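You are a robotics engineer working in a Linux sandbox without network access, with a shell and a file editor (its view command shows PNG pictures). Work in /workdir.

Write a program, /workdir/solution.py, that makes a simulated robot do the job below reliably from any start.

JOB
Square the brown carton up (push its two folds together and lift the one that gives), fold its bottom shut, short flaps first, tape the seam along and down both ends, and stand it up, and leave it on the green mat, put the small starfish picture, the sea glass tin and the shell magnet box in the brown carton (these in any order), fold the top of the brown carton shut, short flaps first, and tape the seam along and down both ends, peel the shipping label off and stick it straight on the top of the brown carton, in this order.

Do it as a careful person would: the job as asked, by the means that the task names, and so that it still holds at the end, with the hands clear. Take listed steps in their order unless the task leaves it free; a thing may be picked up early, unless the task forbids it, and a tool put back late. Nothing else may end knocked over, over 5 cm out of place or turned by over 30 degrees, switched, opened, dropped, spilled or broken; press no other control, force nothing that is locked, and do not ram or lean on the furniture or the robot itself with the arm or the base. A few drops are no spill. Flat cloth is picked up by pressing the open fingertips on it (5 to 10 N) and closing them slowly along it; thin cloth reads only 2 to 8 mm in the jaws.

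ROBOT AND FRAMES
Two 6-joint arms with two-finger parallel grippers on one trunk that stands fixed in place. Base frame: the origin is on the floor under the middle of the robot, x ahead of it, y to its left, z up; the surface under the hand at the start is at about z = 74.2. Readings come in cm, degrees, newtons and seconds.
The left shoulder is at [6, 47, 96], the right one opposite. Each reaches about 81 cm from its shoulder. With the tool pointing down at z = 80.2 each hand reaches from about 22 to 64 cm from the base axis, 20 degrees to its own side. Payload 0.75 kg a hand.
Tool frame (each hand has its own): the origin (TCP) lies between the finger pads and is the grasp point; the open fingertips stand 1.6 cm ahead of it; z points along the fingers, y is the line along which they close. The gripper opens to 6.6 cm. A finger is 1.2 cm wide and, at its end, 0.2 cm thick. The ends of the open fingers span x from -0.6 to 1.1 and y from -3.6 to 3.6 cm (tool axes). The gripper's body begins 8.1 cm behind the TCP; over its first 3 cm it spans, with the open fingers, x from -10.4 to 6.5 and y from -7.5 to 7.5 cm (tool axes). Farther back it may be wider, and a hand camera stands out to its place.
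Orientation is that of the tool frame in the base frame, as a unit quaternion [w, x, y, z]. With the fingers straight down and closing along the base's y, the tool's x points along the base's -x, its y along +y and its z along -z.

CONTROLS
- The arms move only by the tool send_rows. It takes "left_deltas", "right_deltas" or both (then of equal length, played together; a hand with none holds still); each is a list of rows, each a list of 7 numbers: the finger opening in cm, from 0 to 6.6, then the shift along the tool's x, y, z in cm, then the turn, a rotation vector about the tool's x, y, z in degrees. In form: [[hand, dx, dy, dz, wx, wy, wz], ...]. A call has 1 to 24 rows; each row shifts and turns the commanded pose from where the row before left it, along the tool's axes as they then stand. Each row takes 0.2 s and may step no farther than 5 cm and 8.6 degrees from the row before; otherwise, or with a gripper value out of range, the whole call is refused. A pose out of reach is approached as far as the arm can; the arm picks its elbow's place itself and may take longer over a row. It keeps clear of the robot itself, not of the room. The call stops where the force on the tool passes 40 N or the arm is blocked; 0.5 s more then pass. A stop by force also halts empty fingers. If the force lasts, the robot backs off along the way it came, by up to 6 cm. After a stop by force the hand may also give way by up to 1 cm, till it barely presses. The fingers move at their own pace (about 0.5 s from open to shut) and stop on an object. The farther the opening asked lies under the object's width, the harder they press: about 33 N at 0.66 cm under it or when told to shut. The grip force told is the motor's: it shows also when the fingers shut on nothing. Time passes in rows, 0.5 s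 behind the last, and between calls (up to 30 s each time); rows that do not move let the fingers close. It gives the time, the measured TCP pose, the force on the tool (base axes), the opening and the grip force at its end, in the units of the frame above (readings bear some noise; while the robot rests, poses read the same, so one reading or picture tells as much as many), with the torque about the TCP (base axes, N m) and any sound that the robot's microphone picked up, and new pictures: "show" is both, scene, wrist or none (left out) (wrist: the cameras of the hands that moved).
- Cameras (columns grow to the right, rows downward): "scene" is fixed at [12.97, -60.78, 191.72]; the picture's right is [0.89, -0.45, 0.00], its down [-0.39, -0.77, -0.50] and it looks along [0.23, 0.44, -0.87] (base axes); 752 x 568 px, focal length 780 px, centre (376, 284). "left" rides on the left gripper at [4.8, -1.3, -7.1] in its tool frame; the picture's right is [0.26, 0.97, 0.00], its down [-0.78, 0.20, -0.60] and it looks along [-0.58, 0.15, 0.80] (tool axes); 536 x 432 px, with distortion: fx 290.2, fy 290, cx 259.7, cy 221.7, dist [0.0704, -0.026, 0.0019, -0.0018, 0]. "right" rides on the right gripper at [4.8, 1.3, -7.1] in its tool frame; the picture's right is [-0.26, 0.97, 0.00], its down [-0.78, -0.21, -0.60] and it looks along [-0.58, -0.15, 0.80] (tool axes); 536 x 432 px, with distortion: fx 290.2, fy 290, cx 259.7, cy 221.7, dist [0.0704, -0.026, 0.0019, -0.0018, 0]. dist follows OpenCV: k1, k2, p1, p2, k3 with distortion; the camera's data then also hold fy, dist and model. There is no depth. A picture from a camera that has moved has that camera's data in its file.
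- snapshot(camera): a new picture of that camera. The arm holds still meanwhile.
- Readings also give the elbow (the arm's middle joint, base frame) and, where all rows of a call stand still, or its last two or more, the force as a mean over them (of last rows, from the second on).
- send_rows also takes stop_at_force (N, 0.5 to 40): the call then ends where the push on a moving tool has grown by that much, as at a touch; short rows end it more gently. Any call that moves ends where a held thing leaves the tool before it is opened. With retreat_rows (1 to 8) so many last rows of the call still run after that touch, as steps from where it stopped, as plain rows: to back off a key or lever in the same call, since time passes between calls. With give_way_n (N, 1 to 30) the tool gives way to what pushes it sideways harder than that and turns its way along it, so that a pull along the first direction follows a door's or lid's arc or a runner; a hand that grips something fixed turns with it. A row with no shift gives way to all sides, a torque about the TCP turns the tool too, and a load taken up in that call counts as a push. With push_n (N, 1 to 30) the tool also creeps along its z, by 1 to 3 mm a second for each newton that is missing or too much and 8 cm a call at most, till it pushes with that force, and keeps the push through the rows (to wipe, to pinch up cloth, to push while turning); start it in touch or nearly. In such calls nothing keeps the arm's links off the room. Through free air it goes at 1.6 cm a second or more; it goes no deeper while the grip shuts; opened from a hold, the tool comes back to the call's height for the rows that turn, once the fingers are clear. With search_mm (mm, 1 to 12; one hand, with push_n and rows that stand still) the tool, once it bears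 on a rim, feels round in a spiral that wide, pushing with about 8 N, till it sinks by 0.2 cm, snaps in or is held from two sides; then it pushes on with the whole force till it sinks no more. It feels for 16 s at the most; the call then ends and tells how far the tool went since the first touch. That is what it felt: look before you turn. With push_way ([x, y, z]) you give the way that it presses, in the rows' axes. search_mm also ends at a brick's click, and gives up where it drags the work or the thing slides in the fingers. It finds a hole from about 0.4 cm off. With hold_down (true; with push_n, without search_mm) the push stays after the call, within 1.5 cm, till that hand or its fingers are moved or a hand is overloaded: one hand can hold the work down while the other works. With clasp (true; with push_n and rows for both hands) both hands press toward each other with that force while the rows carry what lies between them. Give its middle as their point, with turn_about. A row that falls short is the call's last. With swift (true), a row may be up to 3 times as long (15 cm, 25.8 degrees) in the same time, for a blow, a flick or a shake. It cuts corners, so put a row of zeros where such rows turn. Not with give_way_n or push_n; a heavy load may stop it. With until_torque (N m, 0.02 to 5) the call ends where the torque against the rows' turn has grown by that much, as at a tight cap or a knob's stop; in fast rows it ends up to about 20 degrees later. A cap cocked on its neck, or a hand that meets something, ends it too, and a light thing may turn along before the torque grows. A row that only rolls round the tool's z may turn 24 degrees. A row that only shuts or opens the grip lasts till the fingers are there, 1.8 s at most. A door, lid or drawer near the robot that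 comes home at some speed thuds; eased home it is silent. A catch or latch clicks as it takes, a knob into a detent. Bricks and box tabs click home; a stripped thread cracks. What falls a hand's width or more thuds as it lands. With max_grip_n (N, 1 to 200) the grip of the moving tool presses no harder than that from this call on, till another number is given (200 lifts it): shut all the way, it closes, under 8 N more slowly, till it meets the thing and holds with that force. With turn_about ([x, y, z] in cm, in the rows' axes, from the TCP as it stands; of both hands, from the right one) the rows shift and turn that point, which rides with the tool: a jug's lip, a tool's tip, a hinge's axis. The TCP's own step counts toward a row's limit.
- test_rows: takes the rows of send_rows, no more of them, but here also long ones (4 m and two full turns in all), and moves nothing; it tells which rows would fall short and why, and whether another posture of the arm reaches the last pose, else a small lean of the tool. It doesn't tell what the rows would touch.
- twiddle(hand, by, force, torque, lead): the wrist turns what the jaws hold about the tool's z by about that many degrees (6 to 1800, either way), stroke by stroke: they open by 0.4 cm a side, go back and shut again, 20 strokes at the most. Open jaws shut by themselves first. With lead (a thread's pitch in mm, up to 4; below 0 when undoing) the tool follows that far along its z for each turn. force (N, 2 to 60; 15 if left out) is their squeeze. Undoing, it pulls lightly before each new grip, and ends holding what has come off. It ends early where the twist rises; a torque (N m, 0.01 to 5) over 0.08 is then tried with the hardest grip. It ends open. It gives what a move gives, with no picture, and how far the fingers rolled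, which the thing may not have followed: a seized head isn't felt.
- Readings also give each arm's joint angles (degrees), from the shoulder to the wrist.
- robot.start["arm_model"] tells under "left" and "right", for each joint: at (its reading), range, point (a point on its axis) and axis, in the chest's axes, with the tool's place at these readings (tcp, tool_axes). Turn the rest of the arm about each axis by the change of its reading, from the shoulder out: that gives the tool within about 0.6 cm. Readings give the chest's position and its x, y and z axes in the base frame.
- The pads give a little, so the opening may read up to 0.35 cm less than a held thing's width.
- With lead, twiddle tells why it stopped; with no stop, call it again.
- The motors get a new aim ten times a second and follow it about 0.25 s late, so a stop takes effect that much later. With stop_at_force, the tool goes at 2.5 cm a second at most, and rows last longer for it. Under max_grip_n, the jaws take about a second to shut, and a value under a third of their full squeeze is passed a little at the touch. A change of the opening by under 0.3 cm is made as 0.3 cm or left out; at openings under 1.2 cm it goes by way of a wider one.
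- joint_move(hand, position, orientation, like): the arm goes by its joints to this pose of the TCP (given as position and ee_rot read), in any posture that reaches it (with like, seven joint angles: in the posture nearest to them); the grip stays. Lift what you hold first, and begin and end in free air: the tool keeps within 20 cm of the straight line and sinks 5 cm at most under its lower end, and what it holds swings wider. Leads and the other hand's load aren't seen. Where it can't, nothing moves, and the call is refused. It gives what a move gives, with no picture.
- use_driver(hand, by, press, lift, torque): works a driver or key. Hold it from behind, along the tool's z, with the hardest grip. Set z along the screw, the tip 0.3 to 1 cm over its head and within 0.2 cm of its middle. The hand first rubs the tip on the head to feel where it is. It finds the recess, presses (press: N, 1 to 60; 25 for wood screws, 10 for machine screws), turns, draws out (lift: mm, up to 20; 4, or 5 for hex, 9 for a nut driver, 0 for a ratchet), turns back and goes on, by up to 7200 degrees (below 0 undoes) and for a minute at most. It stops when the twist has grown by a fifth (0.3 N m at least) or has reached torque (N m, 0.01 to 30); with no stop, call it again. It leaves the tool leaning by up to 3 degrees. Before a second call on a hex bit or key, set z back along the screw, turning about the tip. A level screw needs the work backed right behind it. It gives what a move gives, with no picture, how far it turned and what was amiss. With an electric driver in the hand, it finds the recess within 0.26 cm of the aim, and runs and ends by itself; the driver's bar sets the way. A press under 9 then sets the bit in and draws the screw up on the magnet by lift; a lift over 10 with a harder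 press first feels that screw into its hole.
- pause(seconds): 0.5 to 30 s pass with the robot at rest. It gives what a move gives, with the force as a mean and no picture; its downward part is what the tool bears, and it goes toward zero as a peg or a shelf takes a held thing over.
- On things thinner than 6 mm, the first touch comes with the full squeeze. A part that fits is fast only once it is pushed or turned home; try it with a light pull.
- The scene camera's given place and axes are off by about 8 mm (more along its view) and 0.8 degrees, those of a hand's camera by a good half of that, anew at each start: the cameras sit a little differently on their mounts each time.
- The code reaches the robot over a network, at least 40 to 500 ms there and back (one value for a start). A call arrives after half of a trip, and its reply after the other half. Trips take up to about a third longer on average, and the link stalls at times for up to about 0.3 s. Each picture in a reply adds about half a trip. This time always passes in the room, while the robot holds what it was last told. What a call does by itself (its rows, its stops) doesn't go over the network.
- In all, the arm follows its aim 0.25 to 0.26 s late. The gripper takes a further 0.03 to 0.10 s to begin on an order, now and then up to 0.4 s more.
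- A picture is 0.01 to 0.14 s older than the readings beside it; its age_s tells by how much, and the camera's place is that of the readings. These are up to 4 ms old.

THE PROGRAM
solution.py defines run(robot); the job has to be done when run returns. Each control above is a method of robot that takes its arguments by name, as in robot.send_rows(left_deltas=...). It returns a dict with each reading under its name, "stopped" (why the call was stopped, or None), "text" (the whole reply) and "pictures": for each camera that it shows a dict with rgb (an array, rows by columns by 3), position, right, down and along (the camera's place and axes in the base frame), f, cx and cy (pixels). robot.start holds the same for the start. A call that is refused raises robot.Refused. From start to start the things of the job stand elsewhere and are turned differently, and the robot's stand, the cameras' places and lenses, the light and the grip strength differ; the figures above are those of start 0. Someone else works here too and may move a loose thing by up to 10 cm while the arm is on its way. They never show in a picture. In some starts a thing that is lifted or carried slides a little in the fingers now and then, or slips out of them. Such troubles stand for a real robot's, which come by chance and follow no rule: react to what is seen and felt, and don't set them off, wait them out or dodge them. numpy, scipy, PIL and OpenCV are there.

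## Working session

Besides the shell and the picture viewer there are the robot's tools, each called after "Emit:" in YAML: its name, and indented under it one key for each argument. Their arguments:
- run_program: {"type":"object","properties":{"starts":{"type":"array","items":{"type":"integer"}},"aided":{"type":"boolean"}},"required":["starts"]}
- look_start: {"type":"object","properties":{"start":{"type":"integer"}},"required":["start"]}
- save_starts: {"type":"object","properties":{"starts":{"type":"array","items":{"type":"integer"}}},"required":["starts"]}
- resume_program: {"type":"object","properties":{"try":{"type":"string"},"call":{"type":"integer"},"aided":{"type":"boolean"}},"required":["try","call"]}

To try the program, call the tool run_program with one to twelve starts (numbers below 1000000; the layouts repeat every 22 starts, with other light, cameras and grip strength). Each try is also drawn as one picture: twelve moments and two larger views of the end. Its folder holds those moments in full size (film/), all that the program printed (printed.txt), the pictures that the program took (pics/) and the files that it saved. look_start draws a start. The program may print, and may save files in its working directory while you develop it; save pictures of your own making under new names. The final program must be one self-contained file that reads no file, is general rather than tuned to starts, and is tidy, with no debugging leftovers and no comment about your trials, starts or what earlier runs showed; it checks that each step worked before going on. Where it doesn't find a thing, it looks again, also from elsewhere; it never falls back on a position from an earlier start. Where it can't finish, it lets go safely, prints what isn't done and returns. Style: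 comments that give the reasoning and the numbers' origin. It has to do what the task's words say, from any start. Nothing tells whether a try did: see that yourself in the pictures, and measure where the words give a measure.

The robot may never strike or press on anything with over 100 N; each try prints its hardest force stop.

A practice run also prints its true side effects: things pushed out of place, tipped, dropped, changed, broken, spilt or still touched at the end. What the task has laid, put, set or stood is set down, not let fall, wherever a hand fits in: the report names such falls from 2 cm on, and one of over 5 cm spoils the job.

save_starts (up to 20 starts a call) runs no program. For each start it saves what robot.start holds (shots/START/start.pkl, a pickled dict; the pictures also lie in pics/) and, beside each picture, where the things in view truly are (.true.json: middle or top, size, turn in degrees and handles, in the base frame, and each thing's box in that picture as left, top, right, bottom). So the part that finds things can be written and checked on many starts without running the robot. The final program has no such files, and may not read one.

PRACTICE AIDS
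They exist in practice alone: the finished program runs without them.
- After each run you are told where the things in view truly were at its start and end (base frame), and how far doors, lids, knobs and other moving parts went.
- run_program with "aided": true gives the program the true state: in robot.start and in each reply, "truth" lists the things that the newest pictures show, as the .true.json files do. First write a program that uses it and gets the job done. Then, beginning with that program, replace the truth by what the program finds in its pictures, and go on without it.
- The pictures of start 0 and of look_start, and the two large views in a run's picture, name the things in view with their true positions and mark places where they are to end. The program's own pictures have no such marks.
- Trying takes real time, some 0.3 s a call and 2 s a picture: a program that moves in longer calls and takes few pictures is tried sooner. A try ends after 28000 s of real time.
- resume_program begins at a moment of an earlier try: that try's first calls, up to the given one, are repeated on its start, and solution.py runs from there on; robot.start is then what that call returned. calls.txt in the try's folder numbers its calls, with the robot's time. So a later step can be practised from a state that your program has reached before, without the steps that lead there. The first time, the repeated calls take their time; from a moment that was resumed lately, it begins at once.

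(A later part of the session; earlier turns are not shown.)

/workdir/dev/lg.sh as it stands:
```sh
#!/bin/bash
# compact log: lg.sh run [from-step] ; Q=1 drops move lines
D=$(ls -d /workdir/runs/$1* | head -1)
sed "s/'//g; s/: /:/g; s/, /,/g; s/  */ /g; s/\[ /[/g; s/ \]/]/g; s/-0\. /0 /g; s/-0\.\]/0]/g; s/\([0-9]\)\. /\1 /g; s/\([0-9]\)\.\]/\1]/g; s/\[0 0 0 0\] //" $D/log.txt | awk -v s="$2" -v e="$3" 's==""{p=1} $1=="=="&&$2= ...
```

```bash
cd /workdir; cat src/h_close.py
```

```text
# ----------------------------------------------------------------------------
# Folding an end of the carton shut and taping it.  Poses are in the frame of the
# rim: x along the seam, toward the right arm's end, and z up.
# ----------------------------------------------------------------------------
ROLLER = vec(14.15, -5.1, 76.9)  # in the gun's frame; its radius is 1.2
GUN_GRIP = pose((-3.5, -1.7, 76.6), pointing(X, 5, X))  # at the root of the handle, as near the weight as can be
GUN_STRIP = np.vstack([drum(*ROLLER[:2], 1.3, (74.6, 79.4)), slab([8], (2.5, 4), (74.6, 79.4))])  # tape, roll to roller
GUN_BALLS = np.array([(3.9, 0.8, 76.9, 6.3), (*ROLLER, 2.8), (10, -3, 76.9, 3.5)] + [(x, -1.7, 76.9, 2) for x in (-8, -11, -14)])


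class Closing(Squaring):
    def bending_pose(self, carton, hinge, along, way, angle, gap, lean):
        """One fingertip on a flap that is bent this way by this angle, with the other so far before it."""
        radius, tilt = np.interp(angle, (40, 90), (6.1, 4.5)), np.interp(angle, (0, 40, 70, 110), (3, 8, 20, 12))
        tip = hinge - 0.4 * Z + radius * (Z * cos(angle) + way * sin(angle)) + 0.3 * (Z * sin(angle) - way * cos(angle))
        # Leaning along the crease, the hand's body stays clear of the other flaps.
        R = axes(pointing(way, tilt, along)[:, 2] - along * np.tan(np.radians(lean)), x=along)
        return carton.rim @ tip_at(tip + gap / 2 * (way * cos(tilt) + Z * sin(tilt)), R)

    def short_flap_pose(self, carton, arm, angle, gap=0.0):
        along = vec(cos(carton.skew), sin(carton.skew), 0) * arm.side
        return self.bending_pose(carton, -arm.side * HALF_LONG * X - 2.3 * along, along, np.cross(along, Z), angle, gap, 21)

    def from_both_sides(self, force):
        """A force of the left hand, in the carton's axes, and its mirror image for the right hand."""
        return {arm: self.carton.frame[:3, :3] @ (vec(arm.side, arm.side, 1) * force) for arm in self.arms}

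    def pinch_and_bend(self, pose_for, way, goal):
        """Pinch two opposite flaps, pull the carton square and to the goal by them, and bend them to 75 degrees."""
        def paths_for(carton):
            states = [(0, CARD), (11, 0.7), (22, 1), (32, 1.4), (42, 1.7), (46, 3.2), (60, 3.2), (75, 3.2)]
            pinch = {arm: pose_for(carton, arm, 0, CARD) for arm in self.arms}
            return {arm: [shifted(pinch[arm], 4.5 * Z), pinch[arm]] + [pose_for(goal, arm, *state) for state in states]
                    for arm in self.arms}

        paths = self.reach_for_carton(paths_for, 4.5)
        self.go({arm: path[1] for arm, path in paths.items()}, 1)
        self.settle(*self.arms)
        self.set_grip(0, *self.arms, max_grip_n=8)
        self.go({arm: path[2] for arm, path in paths.items()}, 1, 2)
        self.carton = goal
        # The hands stay upright, so the fingers have to part as the flaps lean over between them.
        for grip, part, ahead, down in ((0, np.s_[3:5], 3, 1), (1.4, np.s_[5:7], 4, 2), (3.2, np.s_[7:], 1, 5)):
            self.left.grip = self.right.grip = grip
            self.go({arm: path[part] for arm, path in paths.items()}, 0.6, push=self.from_both_sides(way * ahead - Z * down))

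    def crease(self, pose_for, way, most):
        """Bend two flaps on from about 75 degrees and let them go: they spring back by about 55 degrees."""
        def bend(angles, step, force):
            self.go({arm: [pose_for(self.carton, arm, angle) for angle in angles] for arm in self.arms}, step,
                    push=self.from_both_sides(force))

        self.left.grip = self.right.grip = 0
        bend((85, 95), 0.6, -5 * Z)
        bend(np.linspace(95, most, 4)[1:], 0.5, 6.5 * (way * cos(most) - Z * sin(most)))
        self.settle(*self.arms, within=0.3)
        self.take(self.robot.pause(seconds=15))  # a crease gives way slowly
        bend(np.linspace(most, most - 100, 6)[1:], 1, 0 * Z)
        self.go({arm: shifted(arm.aim, 6 * Z) for arm in self.arms})

    def fold_short_flaps(self):
        """The long flaps would jam on short ones that do not rest near 90.  Folded in, these also keep the carton square."""
        def paths_for(carton):
            angles = np.linspace(min(*carton.flaps[:2], 60) - 20, 80, 8)
            paths = {arm: [self.short_flap_pose(carton, arm, angle) for angle in angles] for arm in self.arms}
            return {arm: [shifted(path[0], 4.5 * Z)] + path for arm, path in paths.items()}

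        if max(self.carton.flaps[:2]) < 30:
            self.pinch_and_bend(self.short_flap_pose, X, self.taping_place(self.carton.stance).but(flaps=self.carton.flaps))
        else:
            self.go({arm: path[1:] for arm, path in self.reach_for_carton(paths_for, 0).items()}, 0.7)
        self.crease(self.short_flap_pose, X, 140)
        self.carton = self.carton.but(flaps=(85, 85, *self.carton.flaps[2:]))

    def long_flap_pose(self, carton, arm, angle):
        inward = -arm.side * Y
        back = np.interp(angle, (-75, -15), (2.5, 0.5))  # the edge of a spread flap rides on the finger's shank
        tip = -inward * HALF_SHORT + 5.5 * (Z * cos(angle) + inward * sin(angle)) + back * (Z * sin(angle) - inward * cos(angle))
        # The left arm comes from the carton's end.  Flatter fingers would lift the carton by its spread flaps.
        toward, least = (rot(Z, 60) @ inward, 45) if arm is self.left else (inward, 24)
        return carton.rim @ tip_at(tip, pointing(toward, np.interp(angle, (-20, 20, 90), (least, 45, 40)), -arm.side * Z))

    def fold_long_flaps(self):
        """Both at once, so that the pushes cancel.  False if they jam on a short flap."""
        def paths_for(carton):
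            first = min(carton.flaps[2:])
            angles = (first, first * 0.67 + 7, first * 0.33 + 14, 22, 35, 50, 65, 78, 90)
            paths = {arm: [self.long_flap_pose(carton, arm, angle) for angle in angles] for arm in self.arms}
            return {arm: [shifted(path[0], 3.5 * arm.side * carton.frame[:3, 1])] + path for arm, path in paths.items()}

        paths = self.reach_for_carton(paths_for, 0)
        for part in (np.s_[1:3], np.s_[3:6]):
            self.go({arm: path[part] for arm, path in paths.items()}, 0.5, push=self.from_both_sides((0, -4, -1.5)))
        if (self.right.lag() - self.left.lag()) @ self.carton.frame[:3, 1] > 2.2:
            self.go({arm: path[4::-1] for arm, path in paths.items()}, 1, push=self.from_both_sides((0, 0, 0)))
            return False
        self.go({arm: path[6:] for arm, path in paths.items()}, 0.5, push=self.from_both_sides((0, 0, -5)))
        self.carton = self.carton.but(flaps=(90,) * 4)
        return True

    def fold_shut(self):
        """Ends with the left hand holding both long flaps down, one fingertip on each."""
        left, right = self.arms
        for _ in range(3):
            self.fold_short_flaps()
            if self.fold_long_flaps():
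                break
        else:
            raise Trouble("the flaps jam")
        self.press({right: -7 * Z})
        self.find_carton()
        rim = self.carton.rim
        self.go({left: shifted(left.aim, rim[:3, :3] @ vec(0, 3, 9))}, 1.5, push={left: 0 * Z})
        # Its flap has sprung up to 40 degrees; the outer fingertip takes it down again.
        path = [rim @ tip_at(vec(-7.5, y, z), pointing(X, 45, -Z)) for y, z in ((1.2, 8), (1.2, 3), (0.3, 1.5), (0, 0.4))]
        left.grip = 6.6
        self.go({left: path[0]})
        self.settle(left)
        self.go({left: path[1]}, 0.7)
        # 20 N, at a friction of 0.3, keep the carton from sliding under the roller and the tape's pull.
        self.go({left: path[2:]}, 0.4, push={left: -20 * Z})
        self.go({right: shifted(right.aim, rim[:3, :3] @ vec(0, -4, 5))}, 1.5, push={right: 0 * Z})

    def hold_gun(self, grip):
        """grip is the tool's pose in the gun's frame.  The handle is 2.2 cm thick and the gun weighs 4 N."""
        self.gun_grip, gun = grip, inv(grip)
        balls = np.column_stack([place(gun, GUN_BALLS[:, :3]), GUN_BALLS[:, 3]])
        self.right.carry(1.5, balls, 4.0, place(gun, (2, -0.5, 76.9)), place(gun, ROLLER))

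    def gun_path(self, home):
        """Tool poses to look at the gun, to reach it, and to raise it.

        Lifted flat, the gun swivels in the fingers, so it is rolled on to its edge with its nose on the table.
        The hand begins with 11 degrees of that roll, which keeps the forearm off the end of its turn.
        """
        def rolled(point, roll, dip=0):
            return home @ pose(point, rot(Y, dip) @ rot(X, roll)) @ pose(-point)

        # The camera sees nothing beyond its own side of the hand, so the hand looks from a tipped pose.
        look = rolled(GUN_GRIP[:3, 3], 30) @ pose((-2, -1.7, 91), pointing(X, 28, X))
        reach = [rolled(GUN_GRIP[:3, 3], 11) @ GUN_GRIP @ pose(-back * Z) for back in (7, 3, 0)]
        nose = vec(ROLLER[0], ROLLER[1] - 1.2, TABLE)
        options = [[look] + reach + [shifted(rolled(nose, roll, dip), lift * Z) @ GUN_GRIP
                                     for roll, dip, lift in ((25, 1, 0), (most, 3, 0), (most, 5, 9))] for most in (60, 52, 45, 38)]
        return max(options, key=lambda path: min(self.right.posture(path)[1], 5))

    def grip_handle(self, path):
        """Go in along three poses and shut the hand on the gun's handle.  False if it is not there."""
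        right = self.right
        self.go({right: path[:2]}, 1.5)
        self.settle(right)
        self.go({right: path[2]}, 0.7)
        self.settle(right)
        self.set_grip(0, right, max_grip_n=200)
        return 1.6 < right.width < 2.7

    def release_handle(self):
        self.right.carry()
        self.set_grip(5, self.right)
        self.go({self.right: self.right.aim @ pose(-7 * Z)}, 1.5)

    def take_gun(self):
        for _ in range(3):
            path = self.reach_for(self.right, GUN, self.gun_path, 5)
            if self.grip_handle(path[1:4]):
                self.gun_home = self.places.pop(GUN)
                self.hold_gun(GUN_GRIP)
                return self.go({self.right: path[4:]}, 1.2, 5)
            self.release_handle()
        raise Trouble("the tape gun could not be gripped")

    def bring_gun_home(self):
        """After a slip: find the gun and slide it back to where it lay."""
        right = self.right

        def path(turn, pitch, lean):
            R = rot(X, lean) @ pointing(X, pitch, rot(Z, turn) @ X)
            here, home = (M @ pose(GUN_GRIP[:3, 3], R) for M in (self.places[GUN], self.gun_home))
            return [here @ pose(-back * Z) for back in (7, 3, 0)] + [shifted(blend(here, home, t), 0.3 * Z) for t in (0.1, 0.5, 1)]

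        self.places[GUN] = pose((*place(right.read, 4 * Z)[:2], 0))
        self.set_grip(5, right)
        for _ in range(4):
            self.survey(right, [GUN])
            if steps_between(self.places[GUN], self.gun_home, 2, 8) == 1:
                return
            boxes = self.things(but=GUN) + self.carton.boxes()
            slants = sorted(((pitch, lean) for pitch in (5, -15, 25, -35, 45) for lean in (0, 12, -12)), key=norm)
            best = right.roomiest([path(turn, *slant) for slant in slants for turn in (0, 180)], boxes, 1)
            self.approach({right: best}, 5)
            if self.grip_handle(best[:3]):
                self.go({right: best[3:]}, 1, 4)
                self.places[GUN] = self.gun_home
            self.release_handle()
        raise Trouble("the tape gun could not be brought back to its place")

    def find_gun_in_hand(self):
        """The gun may have slid or swivelled in the fingers, and 6 degrees of that keep the tape from sticking."""
        view, held, pivot = self.look(), self.right.read @ inv(self.gun_grip), pose(self.gun_grip[:3, 3])

        def moved(p):
            return pivot @ pose((p[0], 0, p[1]), rot_exp((0, *p[2:]))) @ inv(pivot)

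        def parts(p):
            return [(place(held @ moved(p), GUN_STRIP), 2)] + GUN.at(held @ moved(p))

        fit, agreement = view.match([view.blue, view.orange], parts, np.zeros(4), (0.8, 0.8, 12, 2))
        if agreement > 0.5:
            self.hold_gun(inv(moved(fit * (1, 1, 1, 0))) @ self.gun_grip)  # the flat pads allow no twist

    def put_gun_back(self):
        right = self.right
        path = self.gun_path(self.gun_home)
        down = [P @ inv(GUN_GRIP) @ self.gun_grip for P in path[:2:-1]]
        try:
            self.approach({right: down}, 0)
            self.go({right: down[1:]}, 1, 5)
            self.release_handle()
            self.places[GUN] = self.gun_home
        except Slipped:
            self.bring_gun_home()

    def gun_pose(self, x, z, lean):
        """The tool's pose for the roller at x, z over the seam, and the gun leaning toward +x by so much."""
        R = rot(Y, lean) @ np.column_stack([-Z, X, -Y])
        return self.carton.rim @ pose(vec(x, 0, z) - R @ ROLLER, R) @ self.gun_grip

    def tape_seam(self):
        """Tape sticks only where the roller bears on it: up one end, along the top and down the other end.

        About 1 N m twists the gun in the fingers, so it leans the way that the roller is pushed.
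        """
        left, right = self.arms
        end, top = HALF_LONG + CARD + 1.2, CARD / 2 + 1.2  # of the roller's axis
        low = -4.2  # each strip goes nearly half way down, short of the other's end
        way = ((8, 8, 55), (17, 4, 45), (end, low, 48), (end, 0, 60), (0, top, 15), (-end, top, -30), (-end, low, -60), (-26, -2, 10))
        self.approach({right: [self.gun_pose(*p) for p in way]}, 0)
        self.find_gun_in_hand()
        self.go({right: self.gun_pose(*way[1])})
        self.find_carton()

        def roll(points, push, step=0.45):
            push = self.carton.rim[:3, :3] @ vec(push[0], 0, push[1])
            self.go({right: [self.gun_pose(*p) for p in points]}, step, 4, push={right: push})

        def find_wall(way):
            if not self.feel(right, way * self.carton.rim[:3, 0], 4):
                raise Trouble("the roller did not meet the carton")
            return place(inv(self.carton.rim) @ right.aim, right.point)[0]

        def height():
            return place(inv(self.carton.rim) @ right.read, right.point)[2]

        roll([(end + 2.3, low, 45)], (0, 0), 1)
        self.settle(right)
        x, self.heard = find_wall(-1), ""
        for force in (6.5, 8.5, 10):
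            roll([(x, low, 45)], (-force, 0))
            roll([(x, low + 1, 47)], (-force, 2))  # the tape pulls back with about 3 N as it comes off the roll
            roll([(x, -0.3, 55)], (-force, 3))
            if "rip" in self.heard:
                break
            roll([(x + 1, -1, 55), (x + 1, low, 45)], (0, 0))
        else:
            raise Trouble("the tape does not stick")
        roll([(x, 0.5, 55)], (-5, 3))
        for _ in range(3):
            roll([(x - 0.2, top + 0.2 + max(0, right.lag()[2]), 50)], (-3, 3))
            if height() > top - 0.2:
                break
        roll([(x - 1.4, top + 0.3, 35)], (-3, -1))
        roll([(x - 2.5, top, 20)], (-3, -7))
        roll([(0, top, 15)], (-3, -7))
        self.press({right: -6 * Z})
        top = height()

        # Half the seam is enough to keep the flaps shut.  The left hand makes way, and holds beside the tape.
        rim = self.carton.rim
        side = [rim @ tip_at(vec(x, y, z), pointing(unit((1, -1, 0)), 45, -Z)) for x, y, z in ((-6, 9, 7), (0, 5.5, 4), (0, 5.5, 0.4))]
        self.let_up(left)
        self.go({left: [shifted(left.aim, 2 * Z), shifted(left.aim, rim[:3, :3] @ vec(-4, 0, 6))]}, 1)
        left.grip = 0
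        self.go({left: side[:2]})
        self.settle(left)
        self.go({left: side[2]}, 0.7)
        self.press({left: -16 * Z})
        self.find_carton()

        roll([(-5, top, 10), (1.7 - end, top, -15)], (-3, -7))
        for beyond in (0, 0.5, 1, 1.5):
            if height() > top - 0.6:
                roll([(0.3 - end - beyond, top - 0.5, -40)], (-1, -4))
        roll([(-end - 1.2, -0.6, -60)], (0, 0))
        x = find_wall(1)
        roll([(x, -0.8, -60)], (6, -1))
        roll([(x, low - 0.5, -60)], (6, -3))
        # Drawn away, the gun cuts the tape.  It swings about the hand, as the shoulder could not lift it farther out.
        for away, rise, lean in ((1, -0.6, -30), (6.5, -0.3, -12), (9, 0.3, -3), (11, 1, 5), (14, 3, 10)):
            if away < 10 or not self.heard.endswith("snap"):
                roll([(x - away, low + rise, lean)], (0, 0), 0.7)
        if not self.heard.endswith("snap"):
            raise Trouble("the tape was not cut")
        self.let_up(left)
        self.go({right: [self.gun_pose(x - 9, 1, 5), self.gun_pose(x - 4, 7, 10)], left: side[1::-1]}, 1)
        self.go({right: self.gun_pose(12, 7, 30)}, 1.5)

    def tape_up(self):
        for _ in range(5):
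            try:
                self.take_gun()
                self.tape_seam()
                self.put_gun_back()
                break
            except Slipped:
                self.bring_gun_home()
        else:
            raise Trouble("the tape gun keeps slipping out")
        self.park(self.right, self.left)
        self.find_carton()
```

```bash
cd /workdir; cat src/i_turn.py src/j_load.py src/k_label.py; cat dev/y1.py
```

```text
# ----------------------------------------------------------------------------
# Turning the carton over and opening it wide.
# ----------------------------------------------------------------------------
class Turning(Closing):
    def loading_place(self):
        """Between the arms, wholly on the mat, and within the left hand's reach from end to end."""
        return self.carton.but(x=max(38, self.mat[0, 3] - 6), y=2, turn=-85)

    def clasp_pose(self, carton, arm, roll, lift, out=0.0, pitch=10):
        """Both open fingertips on an end wall, in line with the centre of weight, with the carton rolled so far.

        Tipped by more than 12 degrees they would skid on the card.  The hands are set off sideways against
        each other: whichever tips touch first, three of them will.
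        """
        weight = 1.6  # from the walls' middle toward the top flaps
        height = carton.frame[2, 3] + (weight if carton.stance == "on bottom" else -weight)
        frame = level_pose(carton.x, carton.y, carton.turn, height + lift) @ pose(R=rot(X, roll))
        spot = arm.side * vec(-HALF_LONG - CARD - out, 1.65, 0)
        return frame @ tip_at(spot, pointing(arm.side * X, 90 - pitch * cos(roll), Z))

    def clasp_way(self, carton, arm, roll):
        """Down beside an end wall and on to it."""
        return [self.clasp_pose(carton, arm, roll, *at) for at in ((12, 2.5, 30), (1, 2), (0, 0))]

    def clasp_place(self, wanted, roll):
        """A place on the mat, near the one wanted, where the hands can come down so low."""
        def room(carton):
            return min(arm.room(self.clasp_way(carton, arm, roll), self.things()) for arm in self.arms)

        places = [wanted.changed((x, y, turn, 0)) for x in (0, -2, 2) for y in (0, -2, -4, -6) for turn in (0, 10, -10)]
        places.sort(key=lambda c: 2 * abs(c.x - wanted.x) + abs(c.y - wanted.y) + abs(c.turn - wanted.turn) / 4)
        return max(places, key=lambda carton: min(room(carton), 0.5))

    def turning_paths(self, carton, goal):
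        def path(arm, sense):
            # 7 cm up, the flaps swing clear of the mat and the hands of what lies beside it.
            way = vec(goal.x - carton.x, goal.y - carton.y, goal.turn - carton.turn, 0)
            rolling = [self.clasp_pose(carton.changed(way * roll / 180), arm, sense * roll, 7) for roll in range(0, 181, 15)]
            return self.clasp_way(carton, arm, 0) + rolling + [self.clasp_pose(goal, arm, 180, 1.5)] + self.clasp_way(goal, arm, 180)[::-1]

        options = [{arm: path(arm, sense) for arm in self.arms} for sense in (1, -1)]
        return max(options, key=lambda paths: min(arm.posture(path)[1] for arm, path in paths.items()))

    def turn_over(self):
        def run(part, step, turn=5, **options):
            self.go({arm: path[part] for arm, path in paths.items()}, step, turn, **options)

        self.slide_carton(self.clasp_place(self.loading_place().but(y=-2), 0))
        goal = self.clasp_place(self.loading_place().but(stance="on bottom", flaps=(0, 0, 0, 0)), 180)
        paths = self.reach_for_carton(lambda carton: self.turning_paths(carton, goal), 6.6)
        run(1, 1.5)
        self.settle(*self.arms)
        run(2, 0.5)
        self.press(self.from_both_sides((14, 0, 0)))
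        run(np.s_[3:-3], 1.2)
        run(-3, 0.4)
        run(-2, 0.5, push=self.from_both_sides((0, 0, 0)))
        run(-1, 2)
        self.carton = goal
        self.park(*self.arms)
        self.find_carton(flaps=5)

    def spread_long_flaps(self):
        """The hand's cameras need the room.  Both at once and by their middles, or the carton would slide or spin."""
        def pose_for(carton, arm, angle, gap=0.0):
            return self.bending_pose(carton, arm.side * vec(-1, HALF_SHORT, 0), -arm.side * X, arm.side * Y, angle, gap, 36)

        self.pinch_and_bend(pose_for, Y, self.loading_place())
        self.crease(pose_for, Y, 96)
        self.carton = self.carton.but(flaps=(0, 0, -52, -52))
        self.park(*self.arms)
        self.find_carton(flaps=15)


# ----------------------------------------------------------------------------
# Putting the three things in: side by side, across the carton.
# ----------------------------------------------------------------------------
# Place along the carton, and the hand's lean toward the middle that keeps its body off the short flap.
SLOTS = {PICTURE: (6.6, 20), MAGNETS: (-6.6, -20), TIN: (0, 0)}
PITCH = 6  # toward the camera's side, which leaves both cameras the same room over the long flaps


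class Loading(Turning):
    def picking_path(self, kind, M):
        """Over a thing and down round its long sides, as upright as its neighbours allow."""
        def path(turn, pitch, lean):
            R = rot(X, lean) @ pointing(-X, PITCH + pitch, X)
            grip = M @ level_pose(0, 0, turn) @ tip_at(Z * (TABLE + 2 * kind.boxes[0][1][2] - 2.1), R)
            return [grip @ pose((3, 0, -11)), grip @ pose(-4 * Z), grip]

        slants = sorted(((pitch, lean) for pitch in range(-40, 31, 10) for lean in (0, 10, -10)), key=norm)
        paths = [path(turn, *slant) for slant in slants for turn in range(0, 360, 30 if kind is TIN else 180)]
        return self.left.roomiest(paths, self.things(but=kind) + self.carton.boxes(), 1)

    def pick_up(self, kind):
        """Returns the thing's corners in the tool frame."""
        left, (body, half) = self.left, kind.boxes[0]
        path = self.reach_for(left, kind, lambda M: self.picking_path(kind, M), 6.6)
        self.go({left: path[1]}, 1.5)
        self.settle(left, within=0.15)
        self.go({left: path[2]}, 0.7)
        self.settle(left, within=0.15)
        self.set_grip(0, left, max_grip_n=22)
        corners = block(inv(left.read) @ self.places.pop(kind) @ body, half)
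        left.carry(2 * half[1] - 0.9, np.column_stack([corners, np.ones(len(corners))]))
        self.nudge(left, 2 * Z, 0.7)
        self.nudge(left, 6 * Z, 1.5)
        return corners

    def slot_path(self, kind, corners):
        """From above the flaps down to where the thing's lowest corner is just over the floor."""
        along, lean = SLOTS[kind]
        floor = MAT + CARD * (2 if along else 1) + 0.25  # the short flaps do not reach to the middle

        def path(side, back):
            R = rot(Z, self.carton.turn) @ rot(Y, -lean) @ pointing(-side * Y, PITCH, side * Y)
            spots = corners @ R.T
            at = place(self.carton.frame, (along, 0, 0)) - spots.mean(0)
            down = pose((at[0], at[1], floor - spots[:, 2].min()), R)
            above = tip_at(place(self.carton.rim, (0, 0, FLAP + 4.5)), rot(self.carton.frame[:3, 1], lean - back) @ R)
            return [above] + [down @ pose(-up * Z) for up in (7, 2.5, 0)]

        return self.left.roomiest([path(side, back) for back in (10, 20, 30) for side in (1, -1)], [], 2)

    def put_in(self, kind):
        left = self.left
        corners = self.pick_up(kind)
        self.approach({left: self.slot_path(kind, corners)}, 0)
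        self.find_carton()
        path = self.slot_path(kind, corners)
        self.go({left: path[:3]}, 1.2)
        self.settle(left)
        self.go({left: path[3]}, 0.5)
        self.settle(left, within=0.3)
        left.carry()
        self.set_grip(min(left.width + 1, 6.6), left)
        self.go({left: path[2::-1]}, 1.2)

    def is_inside(self, kind):
        middle = self.carton.frame[:3, 3]
        view = self.look_from(self.left, middle, 33)
        M = self.spot(view, kind, middle, 10)
        return M is not None and (np.abs(place(inv(self.carton.frame), M[:3, 3])[:2]) < (HALF_LONG, HALF_SHORT)).all()

    def load(self):
        left = self.left
        for kind in ITEMS:
            for _ in range(6):
                try:
                    self.put_in(kind)
                    break
                except Slipped:
                    self.places[kind] = pose((*left.read[:2, 3], 0))
                    self.set_grip(5.5, left)
                    self.go({left: left.aim @ pose(-5 * Z)})
                if norm(left.read[:2, 3] - self.carton.frame[:2, 3]) < 16 and self.is_inside(kind):
                    del self.places[kind]
                    break
                self.survey(left, [kind])
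            else:
                raise Trouble("the %s could not be put in" % kind.name)
        self.is_inside(TIN)
        self.park(left)


# ----------------------------------------------------------------------------
# The label.  A point of its way is (x, z, slope): where the pinched spot is, from
# the middle of the flat label, and how steeply the label runs down from there.
# ----------------------------------------------------------------------------
PINCH = (-4, 0.1, 15)
# The 9.7 cm beyond the pinch do not stretch, and droop by 14 degrees: both ways keep them just taut.
PEELING = ((-3.8, 1, 25), (-3, 2.5, 30), (-2, 4, 30), (-0.5, 6, 30), (1, 8, 30), (1.5, 12, 25))
LAYING = ((-1.9, 9, 25), (-1.9, 5.9, 25), (-2.8, 4.3, 25), (-3.5, 2.7, 25), (-3.9, 1.3, 23), (-4.1, 0.6, 22))
LEAVING = ((-4.1, 1.3, 22), (-8, 1.6, 22), (-11, 5, 22))
# One finger above the label and one under it, from straight ahead or aslant, with the camera on either side.
HOLDS = [tip_at(0 * Z, rot(Z, turn) @ axes(X, x=side * Y)) for turn in (0, -15, 15, -30, 30, -45, 45) for side in (1, -1)]


def label_way(frame, points, hold):
    return [frame @ pose((x, 0, z), rot(Y, slope)) @ hold for x, z, slope in points]


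class Labelling(Loading):
    def peeling_path(self, M, hold):
        path = label_way(shifted(M, LABEL.level * Z), ((-6, 9, 55), (-9, 1.5, 15), (-7.2, 0.8, 15), PINCH) + PEELING, hold)
        # The first pose has the whole label in the camera's view, beyond the fingers.
        return [path[0] @ pose(place(inv(path[0]) @ M, (1, 0, LABEL.level)) - (-2, 0, 11))] + path[1:]

    def label_room(self, M, carton, hold):
        """Room in cm for peeling and laying."""
        left, boxes = self.left, self.things(but=LABEL)
        ways = ((self.peeling_path(M, hold), boxes + carton.boxes()), (label_way(carton.top, LAYING + LEAVING, hold), boxes))
        return min(2, *(left.room(path, boxes) for path, boxes in ways))

    def labelling_place(self):
        """Wholly on the mat, and out of the way of the hand that fetches the label."""
        best = None
        for y, turn in ((0, -60), (0, -75), (-6, -60), (-6, -75), (0, -90), (-6, -90)):
            carton = self.carton.but(x=self.mat[0, 3] - 1, y=self.mat[1, 3] + y, turn=turn)
            room = max(self.label_room(self.places[LABEL], carton, hold) for hold in HOLDS)
            if best is None or room > best[0]:
                best = room, carton
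            if room == 2:
                break
        return best[1]

    def peel_label(self):
        """Returns the tool's pose on the label."""
        left = self.left

        def choose(M):
            return self.peeling_path(M, max(HOLDS, key=lambda hold: self.label_room(M, self.carton, hold)))

        for _ in range(3):
            path = self.reach_for(left, LABEL, choose, 6.6)
            feeder, left.grip = self.places[LABEL], 3
            self.go({left: path[1:3]}, 1.2)
            self.settle(left)
            self.go({left: path[3]}, 0.6)
            self.settle(left)
            self.set_grip(0, left, max_grip_n=200)
            self.go({left: path[4:]}, 0.4)
            if self.spot(self.look(left), LABEL, feeder[:2, 3], 2) is None:
                return inv(label_way(shifted(feeder, LABEL.level * Z), [PINCH], np.eye(4))[0]) @ path[3]
        raise Trouble("the label could not be peeled off")

    def rubbing_pose(self, arm, x, y, z):
        """Closed fingertips on the carton's top, with the hands leaning apart."""
        toward, camera = (rot(Z, -15) @ X, -Z) if arm is self.left else (rot(Z, -50) @ -X, -Z)
        return self.carton.top @ tip_at(vec(x, y, z), pointing(toward, 40, camera))

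    def stick_label(self):
        left, right = self.arms
        self.slide_carton(self.labelling_place())
        self.park(right, left)
        hold = self.peel_label()
        left.carry(balls=[(0, 0, 5, 5), (0, 0, 9, 5)])
        self.reach_for_carton(lambda carton: {left: label_way(carton.top, LAYING + LEAVING, hold)}, 0)
        left.carry()
        self.settle(left)
        self.go({left: label_way(self.carton.top, LAYING[1:], hold)}, 0.4)

        # The glue also holds the lower finger, so the right hand presses the far half on before that is drawn out.
        path = [self.rubbing_pose(right, x, 0, z) for x, z in ((6, 7), (4.5, 2), (4.5, 0), (1, 0))]
        self.approach({right: path}, 0)
        self.go({right: path[1]}, 1)
        self.settle(right)
        self.go({right: path[2]}, 0.5, push={right: -3 * Z})
        self.go({right: path[3]}, 0.5, push={right: self.carton.top[:3, :3] @ vec(-3, 0, -3)})
        left.grip = 1.5
        self.go({left: label_way(self.carton.top, LEAVING, hold)}, 0.35)
        self.let_up(right)
        self.go({right: self.rubbing_pose(right, 3, 0, 3)}, 1)

        # Smoothed outward with both hands at once, the carton stays in its place.
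        self.approach({left: [self.rubbing_pose(left, x, 0, z) for x, z in ((-6, 7), (-5, 0), (0, 0))]}, 0)
        for middle, y in ((-1.7, 0), (0, 2.6), (1.7, -2.6)):
            def both(out, z, shift=middle):
                return {arm: self.rubbing_pose(arm, shift - arm.side * out, y, z) for arm in self.arms}

            self.go(both(2.2, 1.5), 1)
            self.settle(left, right)
            self.go(both(2.2, 0), 0.5, push=self.from_both_sides((0, 0, -2.5)))
            self.go(both(5.4, 0, 0), 0.4, push=self.from_both_sides((-3, 0, -2.5)))
            self.let_up(left, right)
            self.go(both(5.4, 2, 0), 1)
        self.go(both(7, 7, 0))
        self.park(right, left)
        self.find_carton()
        self.check_label()

    def check_label(self):
        top = self.carton.top
        stuck = Kind("label", top[2, 3], [(slab((-5.7, 5.7), (-3.8, 3.8), 0), [1])], maps=["paper"])
        (*_, turn), score = self.look().search(stuck, top[:2, 3], 2.5, self.carton.turn + np.arange(-20, 21), 0.2)
        if score < 0.5 or abs(turn - self.carton.turn) > 10:
            raise Trouble("the label is not straight on the carton's top")


def inspect(j,z=-3):
    for arm in j.arms:
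        c=j.carton; eye=place(c.rim,vec(-arm.side*28,4*arm.side,9)); t=place(c.rim,vec(-arm.side*11,0,z)); best=[]
        for r in range(0,360,30):
            M=pose(eye,axes(t-eye,y=-Z)@rot(Z,r)@rot(X,-12))@inv(arm.mount); Q,m=arm.posture([M]); best.append((min(m,8)+min(3,arm.clearance(Q[:1],j.obstacles(),j.other(arm))[0])-abs(wrap(r))/100,Q[0]))
        j.travel(arm,max(best,key=lambda b:b[0])[1],grip=6.6); j.look(arm); j.park(arm)
def run(robot):
    j=begin(robot,Labelling,CK)
    L,R=j.arms
    def start():
        for a in j.arms: j.anchor(a)
        j.find_mat(); j.calibrate(5)
    def survey(): j.survey(L,ITEMS+(LABEL,)); j.park(L); j.survey(R,(GUN,)); j.park(R)
    def turn():
        if INSPECT: inspect(j)
        j.turn_over()
    steps(j,[('start',start),('survey',survey),('square',j.square_up),('stand',j.stand_on_top_flaps),('calib',lambda:j.calibrate(4)),
      ('fold',j.fold_shut),('tape',j.tape_up),('turn',turn),('spread',j.spread_long_flaps),
      ('load',j.load),('fold2',j.fold_shut),('tape2',j.tape_up),('look2',lambda:INSPECT and inspect(j)),('label',j.stick_label)],UNTIL)
CK=None; UNTIL=None; INSPECT=False
```

```bash
cd /workdir; cat dev/sum.sh dev/lg2.sh dev/dr.sh dev/set.sh dev/harness.py dev/dry.py dev/ck.py dev/v.py
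```

```text
#!/bin/bash
# one or two lines per start of a batch
cd /workdir/runs; for r in $(ls -d $1_* | sort -t t -k3 -n); do echo "## ${r#*start} $(grep -h '^==' $r/log.txt | tail -1 | cut -c4-) | $(grep -h 'STOP\|thud\|raised' $r/log.txt | sed 's/STOP stopped in row//; s/; the commanded.*//; s/!! heard://; s/the held thing left the tool/LEFT/; s/ hand)//' | cut -c1-60 | tr '\n' ';' | cut -c1-300)"; grep -q 'File "' $r/log.txt && { grep 'File "' $r/log.txt | sed 's/.*, in //' | tr '\n' ' '; grep -v '^$' $r/log.txt | tail -1 | cut -c1-200; }; done
#!/bin/bash
# like lg.sh with truth joined to the move line; no e[] for idle
W=${W:-200} /workdir/dev/lg.sh "$@" | awk '/^ T/{ $1=""; printf " |%s",$0; next}{printf "\n%s",$0} END{print ""}' | sed 's/ t90//; s/ \[[0-9 -]*\] err/ err/; s/ cpu.*[0-9] |/ |/; s/ cpu [0-9.]*$//' | sed "s, bb:90,,; s, fb:90,,; s, lb:90,,; s, rb:90,,; s, lw:89,,; s, lw:90,," | grep -v '^ *~\|^ *\^'
#!/bin/bash
# dry run from the very start, leaving solution.py as it was
cd /workdir; cp solution.py /tmp/keep.py; sed "s/^CK=.*/CK=None; UNTIL=${U:-None}; INSPECT=False/" dev/y1.py > /tmp/y.py; dev/mk.sh /tmp/y.py; M=${M:-8} C=${C:-1} timeout 560 python3 dev/dry.py "$@"; cp /tmp/keep.py solution.py
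#!/bin/bash
# set.sh CK UNTIL INSPECT
cd /workdir; sed -i "s/^CK=.*/CK=$1; UNTIL=${2:-None}; INSPECT=${3:-False}/" dev/y1.py; dev/mk.sh dev/y1.py
# ======================= DEV HARNESS =======================
import pickle, time, traceback, glob
np.set_printoptions(precision=1, suppress=True, linewidth=200)
def log(*a):
    with open('log.txt','a') as f: print(*a,file=f)
class Spy:
    def __init__(s,robot,n=0):
        s._r=robot; s.start=robot.start; s.Refused=robot.Refused; s.n=n; s.tr={}; s.job=None; s.rd=np.eye(4); s.quiet=False; s.last=None; s.seen(robot.start)
    def seen(s,o):
        s.fresh={t['name'].replace('brown carton ',''):dict(t) for t in o.get('truth',[])}
        j=s.job
        if j and j.sightings and 'green mat' in s.tr and j.mat is not None and hasattr(j,'calibrated'):
            T=j.mat@inv(level_pose(*s.tr['green mat']['top'][:2],0))
            for n,t in s.fresh.items():
                if n!='green mat':
                    for k in('centre','top','handles'):
                        if k in t and np.size(t[k]) and not isinstance(t[k][0],dict): t[k]=np.round(place(T,t[k]),1).tolist()
                    if 'yaw' in t: t['yaw']+=heading(T[:,0])
        s.tr.update(s.fresh)
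    def line(s):
        m='    T '+' '.join(''.join(w[0] for w in n.split()[:2])+':%.0f'%t['now'] for n,t in sorted(s.fresh.items()) if 'now' in t and abs(t['now'])>1.5 and n not in('right wall','back wall'))
        c=s.fresh.get('brown carton')
        if c: m+=' C%s y%.0f t%.0f'%(c['centre'],c['yaw'],c['tilt'])
        g=s.fresh.get('blue tape gun'); j=s.job
        if g and j and j.right.weight and g.get('handles'):
            G=inv(j.gun_grip@inv(s.rd)); h=g['handles'][0]; h=h['at'] if isinstance(h,dict) else h
            a,b=place(inv(G),vec(*g['centre']))-(0,0,76.9),place(inv(G),vec(*h))-(0,0,76.9); d=a-b
            m+=' G[%.1f %.1f %.1f] tw%.0f,%.0f'%(*a,heading(d)-heading((9.38,1.66)),heading((d[0],d[2])))
        if m!=s.last: log(m)
        s.last=m
    def __getattr__(s,name):
        def call(**kw):
            if name=='send_rows' and SHOW and not s.quiet and 'show' not in kw: kw['show']=SHOW
            o=getattr(s._r,name)(**kw); s.n+=1; s.seen(o)
            for l in o['text'].split('\n'):
                if l and not l.startswith(('left_','right_','chest','time','left joints','right joints','taken','stopped','stops so far')): log(s.n,'!!',l[:200])
            if o.get('stopped'): log(s.n,'STOP',o['stopped'][:130])
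            if name=='send_rows' and not s.quiet:
                out=''
                for a in s.job.arms:
                    if a.name+'_deltas' in kw:
                        r=a.fk(np.delete(o[a.name+'_joint angles'],2)+a.zero); p=place(r,a.point); s.rd=r if a.name=='right' else s.rd
                        out+=' %s%s e%s F%s g%.2g'%(a.name[0],np.round(p,1),np.round(p-place(a.aim,a.point),1),np.round(o[a.name+'_wrist_force']).astype(int),o[a.name+'_gripper_width'])
                log(s.n,out)
                if s.fresh: s.line()
            return o
        return call
SHOW=None
KINDS={k.name:k for k in list(globals().values()) if isinstance(k,Kind)}
def flat(v):
    if isinstance(v,Kind): return '__kind:'+v.name
    if isinstance(v,dict): return {flat(k):flat(x) for k,x in v.items()}
    if isinstance(v,(list,tuple,set)): return type(v)(flat(x) for x in v)
    if hasattr(v,'__dict__') and type(v).__name__ in globals(): return {'__cls':type(v).__name__,'__id':id(v),**flat(v.__dict__)}
    return v
def unflat(v,seen):
    if isinstance(v,str) and v.startswith('__kind:'): return KINDS[v[7:]]
    if isinstance(v,dict) and '__cls' in v:
        if v['__id'] not in seen:
            o=seen[v['__id']]=object.__new__(globals()[v['__cls']]); o.__dict__.update({k:unflat(x,seen) for k,x in v.items() if not k.startswith('__')})
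        return seen[v['__id']]
    if isinstance(v,dict): return {unflat(k,seen):unflat(x,seen) for k,x in v.items()}
    if isinstance(v,(list,tuple,set)): return type(v)(unflat(x,seen) for x in v)
    return v
def key(o): return 'ck_%s.pkl'%'_'.join('%.1f'%x for x in (*o['left_position'],*o['right_position']))
def state(j): return flat({k:v for k,v in j.__dict__.items() if k not in('robot','reply')})
def ckpt(j,name):
    pickle.dump((j.robot.n,j.reply['time_s'],name,j.robot.tr,state(j)),open('ck_%d.pkl'%j.robot.n,'wb')); log('==',name,'call',j.robot.n,'t %.0f'%j.reply['time_s'])
def begin(robot,cls,ck=None):
    spy=Spy(robot)
    if 'scene' not in spy.start.get('pictures',{}): spy.start={**spy.start,'pictures':pickle.load(open('/workdir/shots/0/start.pkl','rb'))['pictures']}
    j=cls(spy); spy.job=j; j.at=None
    if ck:
        best=None
        for f in glob.glob('/workdir/runs/%s/ck_%d.pkl'%ck if isinstance(ck,tuple) else '/workdir/runs/%s_*/ck_*.pkl'%ck):
            c=pickle.load(open(f,'rb')); d=c[4]; e=np.abs(d['left']['motors']-j.left.motors).sum()+np.abs(d['right']['motors']-j.right.motors).sum()+abs(c[1]-robot.start['time_s'])
            if best is None or e<best[0]: best=e,f,c
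        spy.n,_,name,t,d=best[2]; spy.tr={**t,**spy.tr}; j.__dict__.update(unflat(d,{})); j.at=name; j.scene_as_told=d.get('scene_as_told',j.scene); log('resumed',best[1],name,'%.1f'%best[0])
        for a in j.arms: a.__dict__.update({**Arm(a.name).__dict__,**a.__dict__})
    return j
def snap(j,c='scene'): j.robot.snapshot(camera=c); j.robot.line()
def hush(f):
    def g(s,*a,**k):
        q=s.robot.quiet; s.robot.quiet=True
        try: return f(s,*a,**k)
        finally: s.robot.quiet=q
    return g
for _n in ('travel','settle'): setattr(Mover,_n,hush(getattr(Mover,_n)))
def after(cls,name,g):
    f=getattr(cls,name)
    def h(s,*a,**k):
        t=time.process_time()
        try: r=f(s,*a,**k)
        except Trouble as e: log('  ',name,'raised',e); raise
        g(s,r,time.process_time()-t,*a,**k); return r
    setattr(cls,name,h)
def true_carton(j):
    t=j.robot.tr; c=t.get('brown carton'); i=t.get('inside')
    if not i: return ''
    s=t['left wall']['now'] if 'left wall' in t else 0
    if j.carton.stance=='lying':
        p=vec(*c['centre'])+rot(Z,c['yaw'])@X*7.5*cos(s) if 'brown carton' in j.robot.fresh else vec(*i['top'])+rot(Z,i['yaw'])@vec(7.5*cos(s),4.24,0)
    else: p=vec(*c['centre'])+rot(Z,c['yaw']+(s if j.carton.stance=='on flaps' else -s))@X*7.6
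    k=j.carton; return 'err [%.1f %.1f] turn %.1f skew %.0f'%(k.x-p[0],k.y-p[1],wrap(k.turn-(c or i)['yaw'],180),k.skew-s)+('' if 'brown carton' in j.robot.fresh else ' (stale)')
def show_carton(j,*a,**k):
    c=j.carton; log('   carton [%.1f %.1f] turn %.1f skew %.0f'%(c.x,c.y,c.turn,c.skew),np.round(c.flaps),true_carton(j),'agree %.2f'%MATCH[-1][0],'misfit %.0f'%MATCH[-1][1],'cpu %.1f'%a[1]); j.robot.line()
MATCH=[]
after(View,'match',lambda s,r,t,*a,**k: MATCH.append((r[1],s.misfit)))
after(Sight,'find_carton',show_carton); after(Sight,'find_mat',show_carton)
def _cal(j,r,t,*a):
    j.calibrated=1
    m=j.robot.tr.get('green mat'); log('   calib',[sum(s[0] is a for s in j.sightings) for a in j.arms],'mat',j.mat[:2,3]-(m['top'][:2] if m else 0),'%.1f'%heading(j.mat[:,0]),j.left.zero,j.right.zero); show_carton(j,r,t)
after(Sight,'calibrate',_cal)
TRUE={'starfish picture':'small starfish picture','tape gun':'blue tape gun'}
def _spot(j,M,t,view,kind,*a):
    T=j.robot.tr.get(TRUE.get(kind.name,kind.name))
    if M is None: log('   spot',kind.name,'none %.2f'%view.score)
    else: log('   spot',kind.name,'%.2f'%view.score,M[:2,3],'%.0f'%heading(M[:,0]),*(['err',M[:2,3]-T['centre'][:2],'%.0f'%wrap(heading(M[:,0])-T['yaw']-90*(kind is LABEL))] if T else []))
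after(Sight,'spot',_spot)
def _look(j,v,t,arm=None):
    with open('looks.pkl','ab') as f: pickle.dump((j.robot.n,arm.name if arm else 'scene',v.pose,np.packbits(v.clear>0),flat({k:x for k,x in j.__dict__.items() if k in('mat','carton','places','held')}),[(a.read,a.width,a.q_read) for a in j.arms],j.robot.fresh),f)
after(Sight,'look',_look)
def _gun(j,r,t):
    G=inv(GUN_GRIP)@j.gun_grip; log('   in hand',place(j.gun_grip,(0,0,0))-GUN_GRIP[:3,3],rot_log(G[:3,:3]),'agree %.2f'%MATCH[-1][0]); j.robot.rd=j.right.read; j.robot.line()
after(Closing,'find_gun_in_hand',_gun)
def _search(v,r,t,kind,*a):
    if kind.name=='label': log('   label on top',r[0],'%.2f'%r[1])
after(View,'search',_search)
def steps(j,todo,until=None):
    names=[n for n,_ in todo]
    try:
        for n,f in todo[names.index(j.at) if j.at else 0:]:
            ckpt(j,n)
            if n==until: break
            f()
        else: ckpt(j,'end')
    except Exception: log(''.join(traceback.format_exc().splitlines(True)[-7:]))
# dry run of solution.py: perception replaced by expectations. usage: dry.py start [start...]
import runpy,pickle,sys,os,json,glob,time,numpy as np
os.chdir('/workdir/tmp')
S=runpy.run_path('/workdir/solution.py'); g=S['run'].__globals__; globals().update({k:v for k,v in g.items() if not k.startswith('__')})
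def go(n):
    open('log.txt','w'); T={}
    for f in glob.glob(f'/workdir/shots/{n}/pics/*.true.json'): T.update({t['name']:t for t in json.load(open(f))['things']})
    class Fake:
        Refused=KeyError
        def __init__(s): s.start=pickle.load(open(f'/workdir/shots/{n}/start.pkl','rb')); s.start['truth']=[]; s.rows=0; s.ck()
        def ck(s):
            if 'CKP' in os.environ:
                c=pickle.load(open(glob.glob('/workdir/runs/%s*/ck_%s.pkl'%tuple(os.environ['CKP'].split(',')))[0],'rb')); s.start['time_s']=c[1]
                for a in('left','right'): s.start[a+'_joint angles']=np.insert(c[4][a]['motors'],2,0)
        def __getattr__(s,name):
            def f(**k):
                o=dict(s.start); o['text']=''; o['truth']=[]; o['stopped']=None; j=J[0]
                s.rows+=len(k.get('left_deltas',k.get('right_deltas',[]))); o['time_s']=s.rows*0.2+j.robot.n*0.8
                for a in j.arms:
                    M=a.aim; x,y,z,w=Rotation.from_matrix(M[:3,:3]).as_quat()
                    o[a.name+'_position']=M[:3,3]; o[a.name+'_ee_rot']=[w,x,y,z]; o[a.name+'_joint angles']=np.insert(a.q-a.zero,2,0); o[a.name+'_gripper_width']=max(a.grip,W.get(a.name,0.3))
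                return o
            return f
    J=[]; W={}
    def begin_(*a,**k): J.append(begin(*a,**k)); return J[0]
    g['begin']=begin_
    def find_mat(s):
        t=T['brown carton inside']; c=vec(*t['top'])+rot(Z,t['yaw'])@vec(7.5,4.24,0); s.carton=Carton('lying',c[0],c[1],t['yaw'],2); s.mat=level_pose(*T['green mat']['top'][:2],0); s.park(*s.arms)
    def calib(s,w):
        for a in s.arms:
            s.park(s.other(a))
            if 'v' in os.environ.get('DRY',''):
                for q,_ in zip(s.grid_views(a),range(3)): s.travel(a,q)
        s.park(*s.arms)
    def find_carton(s,guess=None,*a,**k): s.carton=guess or s.carton; return 0
    def spot(s,view,kind,*a):
        t=T.get(TRUE.get(kind.name,kind.name)) or ((lambda p:{'centre':p[:2],'yaw':p[2]})(json.load(open('/workdir/dev/guns.json'))[str(n)]) if kind is GUN else {'centre':[30,45],'yaw':0})
        view.score=1; W['left']={TIN:5.3,MAGNETS:4.9,PICTURE:5.1}.get(kind,0.3) if s.carton.stance=='on bottom' else 0.3; W['right']=2.1 if kind is GUN else 0.3
        return level_pose(*t['centre'][:2],t['yaw']+90*(kind is LABEL))
    class V:
        score=1
        def search(s,kind,*a): return spot(J[0],s,kind)[:3,3],1
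    Sight.bare_mat=lambda s,v:0
    Sight.find_mat=find_mat; Sight.calibrate=calib; Sight.find_carton=find_carton; Sight.spot=spot; Sight.look=lambda s,a=None:V()
    for f in glob.glob('/workdir/dev/dry_*.py'): exec(open(f).read(),{**globals(),**locals()})
    least={}
    def play(s,tracks,*a,**k):
        import traceback
        st=[f.name for f in traceback.extract_stack() if f.filename.endswith('solution.py') and f.name not in('g','h','run','steps','<lambda>')]
        if 'travel' not in st:
            st=st[1:] if st[0]=='tape_up' else st
            for arm,Q in tracks.items():
                Q=np.array(Q); m=min((Q-LOW).min(),(HIGH-Q).min(),min(5*arm.ik(arm.fk(q))[1] for q in Q)); c=arm.clearance(Q,s.things(),fingers=False).min(); kk=('.'.join(x[:12] for x in st[:int(os.environ.get('D',1))]),arm.name[0]); least[kk]=np.minimum(least.get(kk,(99,99,99)),(m,c,np.abs(Q[:,4]).min()))
        return PLAY(s,tracks,*a,**k)
    Mover.play=play; t0=time.time()
    S['run'](Fake()); L=open('log.txt').read()
    print(n,'%.0fs cpu'%(time.time()-t0),[l for l in L.split('\n') if l.startswith('==')][-1],' '.join('%s.%s:%.0f/%.1f/s%.0f'%(*k,*v) for k,v in least.items() if v[0]<float(os.environ.get('M',6)) or v[1]<float(os.environ.get('C',1)) or v[2]<10))
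    if 'File "' in L: print(L[L.index('  File "'):][-700:])
PLAY=Mover.play
for n in sys.argv[1:]: go(int(n))
exec(open('/workdir/dev/v.py').read())
exec(open('/workdir/dev/harness.py').read())
def load(run,call=None):
    f=sorted(glob.glob(f'/workdir/runs/{run}*/ck_{call or "*"}.pkl'),key=lambda s:int(s.split('_')[-1][:-4]))[-1]
    c=pickle.load(open(f,'rb')); cls=[v for v in globals().values() if isinstance(v,type) and issubclass(v,Mover)]; j=object.__new__(max(cls,key=lambda c:len(c.__mro__))); j.__dict__.update(unflat(c[4],{})); j.tr=c[3]; return j
def layout(n):
    j=load('053',321); j.robot=None; T={}
    for f in glob.glob(f'/workdir/shots/{n}/pics/*.true.json'): T.update({t['name']:t for t in json.load(open(f))['things']})
    for a in j.arms: a.adjust(np.zeros(16))
    j.mat=level_pose(*T['green mat']['top'][:2],0); j.places={GUN:level_pose(*json.load(open('/workdir/dev/guns.json'))[str(n)])}
    for k in ITEMS+(LABEL,):
        t=T.get(TRUE.get(k.name,k.name))
        if t: j.places[k]=level_pose(*t['centre'][:2],t['yaw']+90*(k is LABEL))
    return j
def looks(run):
    """[(call, camera, View, state, truth)] of a run."""
    d=glob.glob(f'/workdir/runs/{run}')[0]; out=[]; f=open(d+'/looks.pkl','rb'); cnt={}
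    files={c:sorted(glob.glob(d+f'/pics/*_{c}.png'),key=lambda s:int(os.path.basename(s).split('_')[0])) for c in('scene','left','right')}
    for c in files: files[c]=[x for x in files[c] if not os.path.basename(x).startswith('000_')]
    while True:
        try: n,cam,P,clear,st,arms,tr=pickle.load(f)
        except EOFError: break
        k=cnt[cam]=cnt.get(cam,-1)+1
        def make(fn=files[cam][k],P=P,clear=clear):
            v=View(pic(fn)); v.pose=P; v.clear=np.unpackbits(clear)[:v.clear.size].reshape(v.clear.shape).astype(np.float32); v.file=fn; return v
        out.append((n,cam,make,unflat(st,{}),tr))
    return out
import sys,json,pickle,glob,time,os
os.chdir('/workdir')
for f in sorted(glob.glob('src/[a-y]_*.py')): exec(compile(open(f).read(),f,'exec'))
np.set_printoptions(precision=2, suppress=True, linewidth=200)
def pic(f):
    f=f.replace('.png',''); d=json.load(open(f+'.json')); d['rgb']=cv2.imread(f+'.png')[:,:,::-1].copy(); return d
def things(s): return {t['name']:t for t in json.load(open(f'shots/{s}/pics/000_scene.true.json'))['things']}
def overlay(v,parts,col=(255,0,255)):
    im=v.rgb.copy(); p=v.paint(parts); e=cv2.morphologyEx(p,cv2.MORPH_GRADIENT,np.ones((2,2)))>0; im[e]=col; return im
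def mont(ims,cols,sc=1,out='tmp/m.png'):
    ims=[cv2.resize(i,None,fx=sc,fy=sc,interpolation=cv2.INTER_AREA if sc<1 else cv2.INTER_CUBIC) for i in ims]; h=max(i.shape[0] for i in ims); w=max(i.shape[1] for i in ims)
    M=np.zeros((h*((len(ims)+cols-1)//cols),w*cols,3),'u1')
    for k,i in enumerate(ims): M[k//cols*h:k//cols*h+i.shape[0],k%cols*w:k%cols*w+i.shape[1]]=i
    cv2.imwrite(out,M[:,:,::-1])
def flat_truth(T):
    t=T['brown carton inside']; R=rot(Z,t['yaw']); c=vec(*t['top'])+R@vec(7.5,4.24,0); return Carton('lying',c[0],c[1],t['yaw'],2)
```

```bash
cd /workdir; dev/sum.sh 075 | cut -c1-260
```

```text
## 0 load call 431 t 884 | 
put_in go <run_path>.Trouble: the path is out of the left arm's range
## 1 tape call 236 t 533 | 
go play <run_path>.Shortfall: a pose was out of reach
## 3 tape call 273 t 604 | 
tape_up tape_seam <run_path>.Trouble: the tape does not stick
## 4 load call 418 t 921 | 
put_in go <run_path>.Trouble: the path is out of the left arm's range
## 5 end call 697 t 1394 | 
## 6 tape call 240 t 514 | 
tape_up tape_seam <run_path>.Trouble: the tape does not stick
## 7 tape call 231 t 532 | 
tape_seam go <run_path>.Trouble: the path is out of the right arm's range
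## 8 fold2 call 547 t 1123 | 
g travel <run_path>.Trouble: the path is out of the left arm's range
## 9 fold call 232 t 583 | 280  2 (right: the force on the tool passed its limit at 40 ;
settle play <run_path>.Trouble: the arm was stopped: stopped in row 2 (right hand): the force on the tool passed its limit at 40 N (the readings are from after the stop); the commanded pose is now the measured on
## 10 load call 445 t 939 | 
put_in go <run_path>.Trouble: the path is out of the left arm's range
## 11 tape call 250 t 511 | 
go play <run_path>.Shortfall: a pose was out of reach
## 12 fold call 211 t 456 | 
reach_for_carton go <run_path>.Trouble: the path is out of the right arm's range
```

```bash
cd /workdir; for n in 1 11 7; do echo "#### $n"; dev/lg2.sh 075_start$n 225 400 | tail -12 | cut -c1-220; done
```

```text
#### 1

#### 11

#### 7
```

```bash
cd /workdir; dev/lg2.sh 075_start3 265 400 | cut -c1-220; echo; dev/lg2.sh 075_start6 236 400 | cut -c1-220
```

```text
(no output)
```

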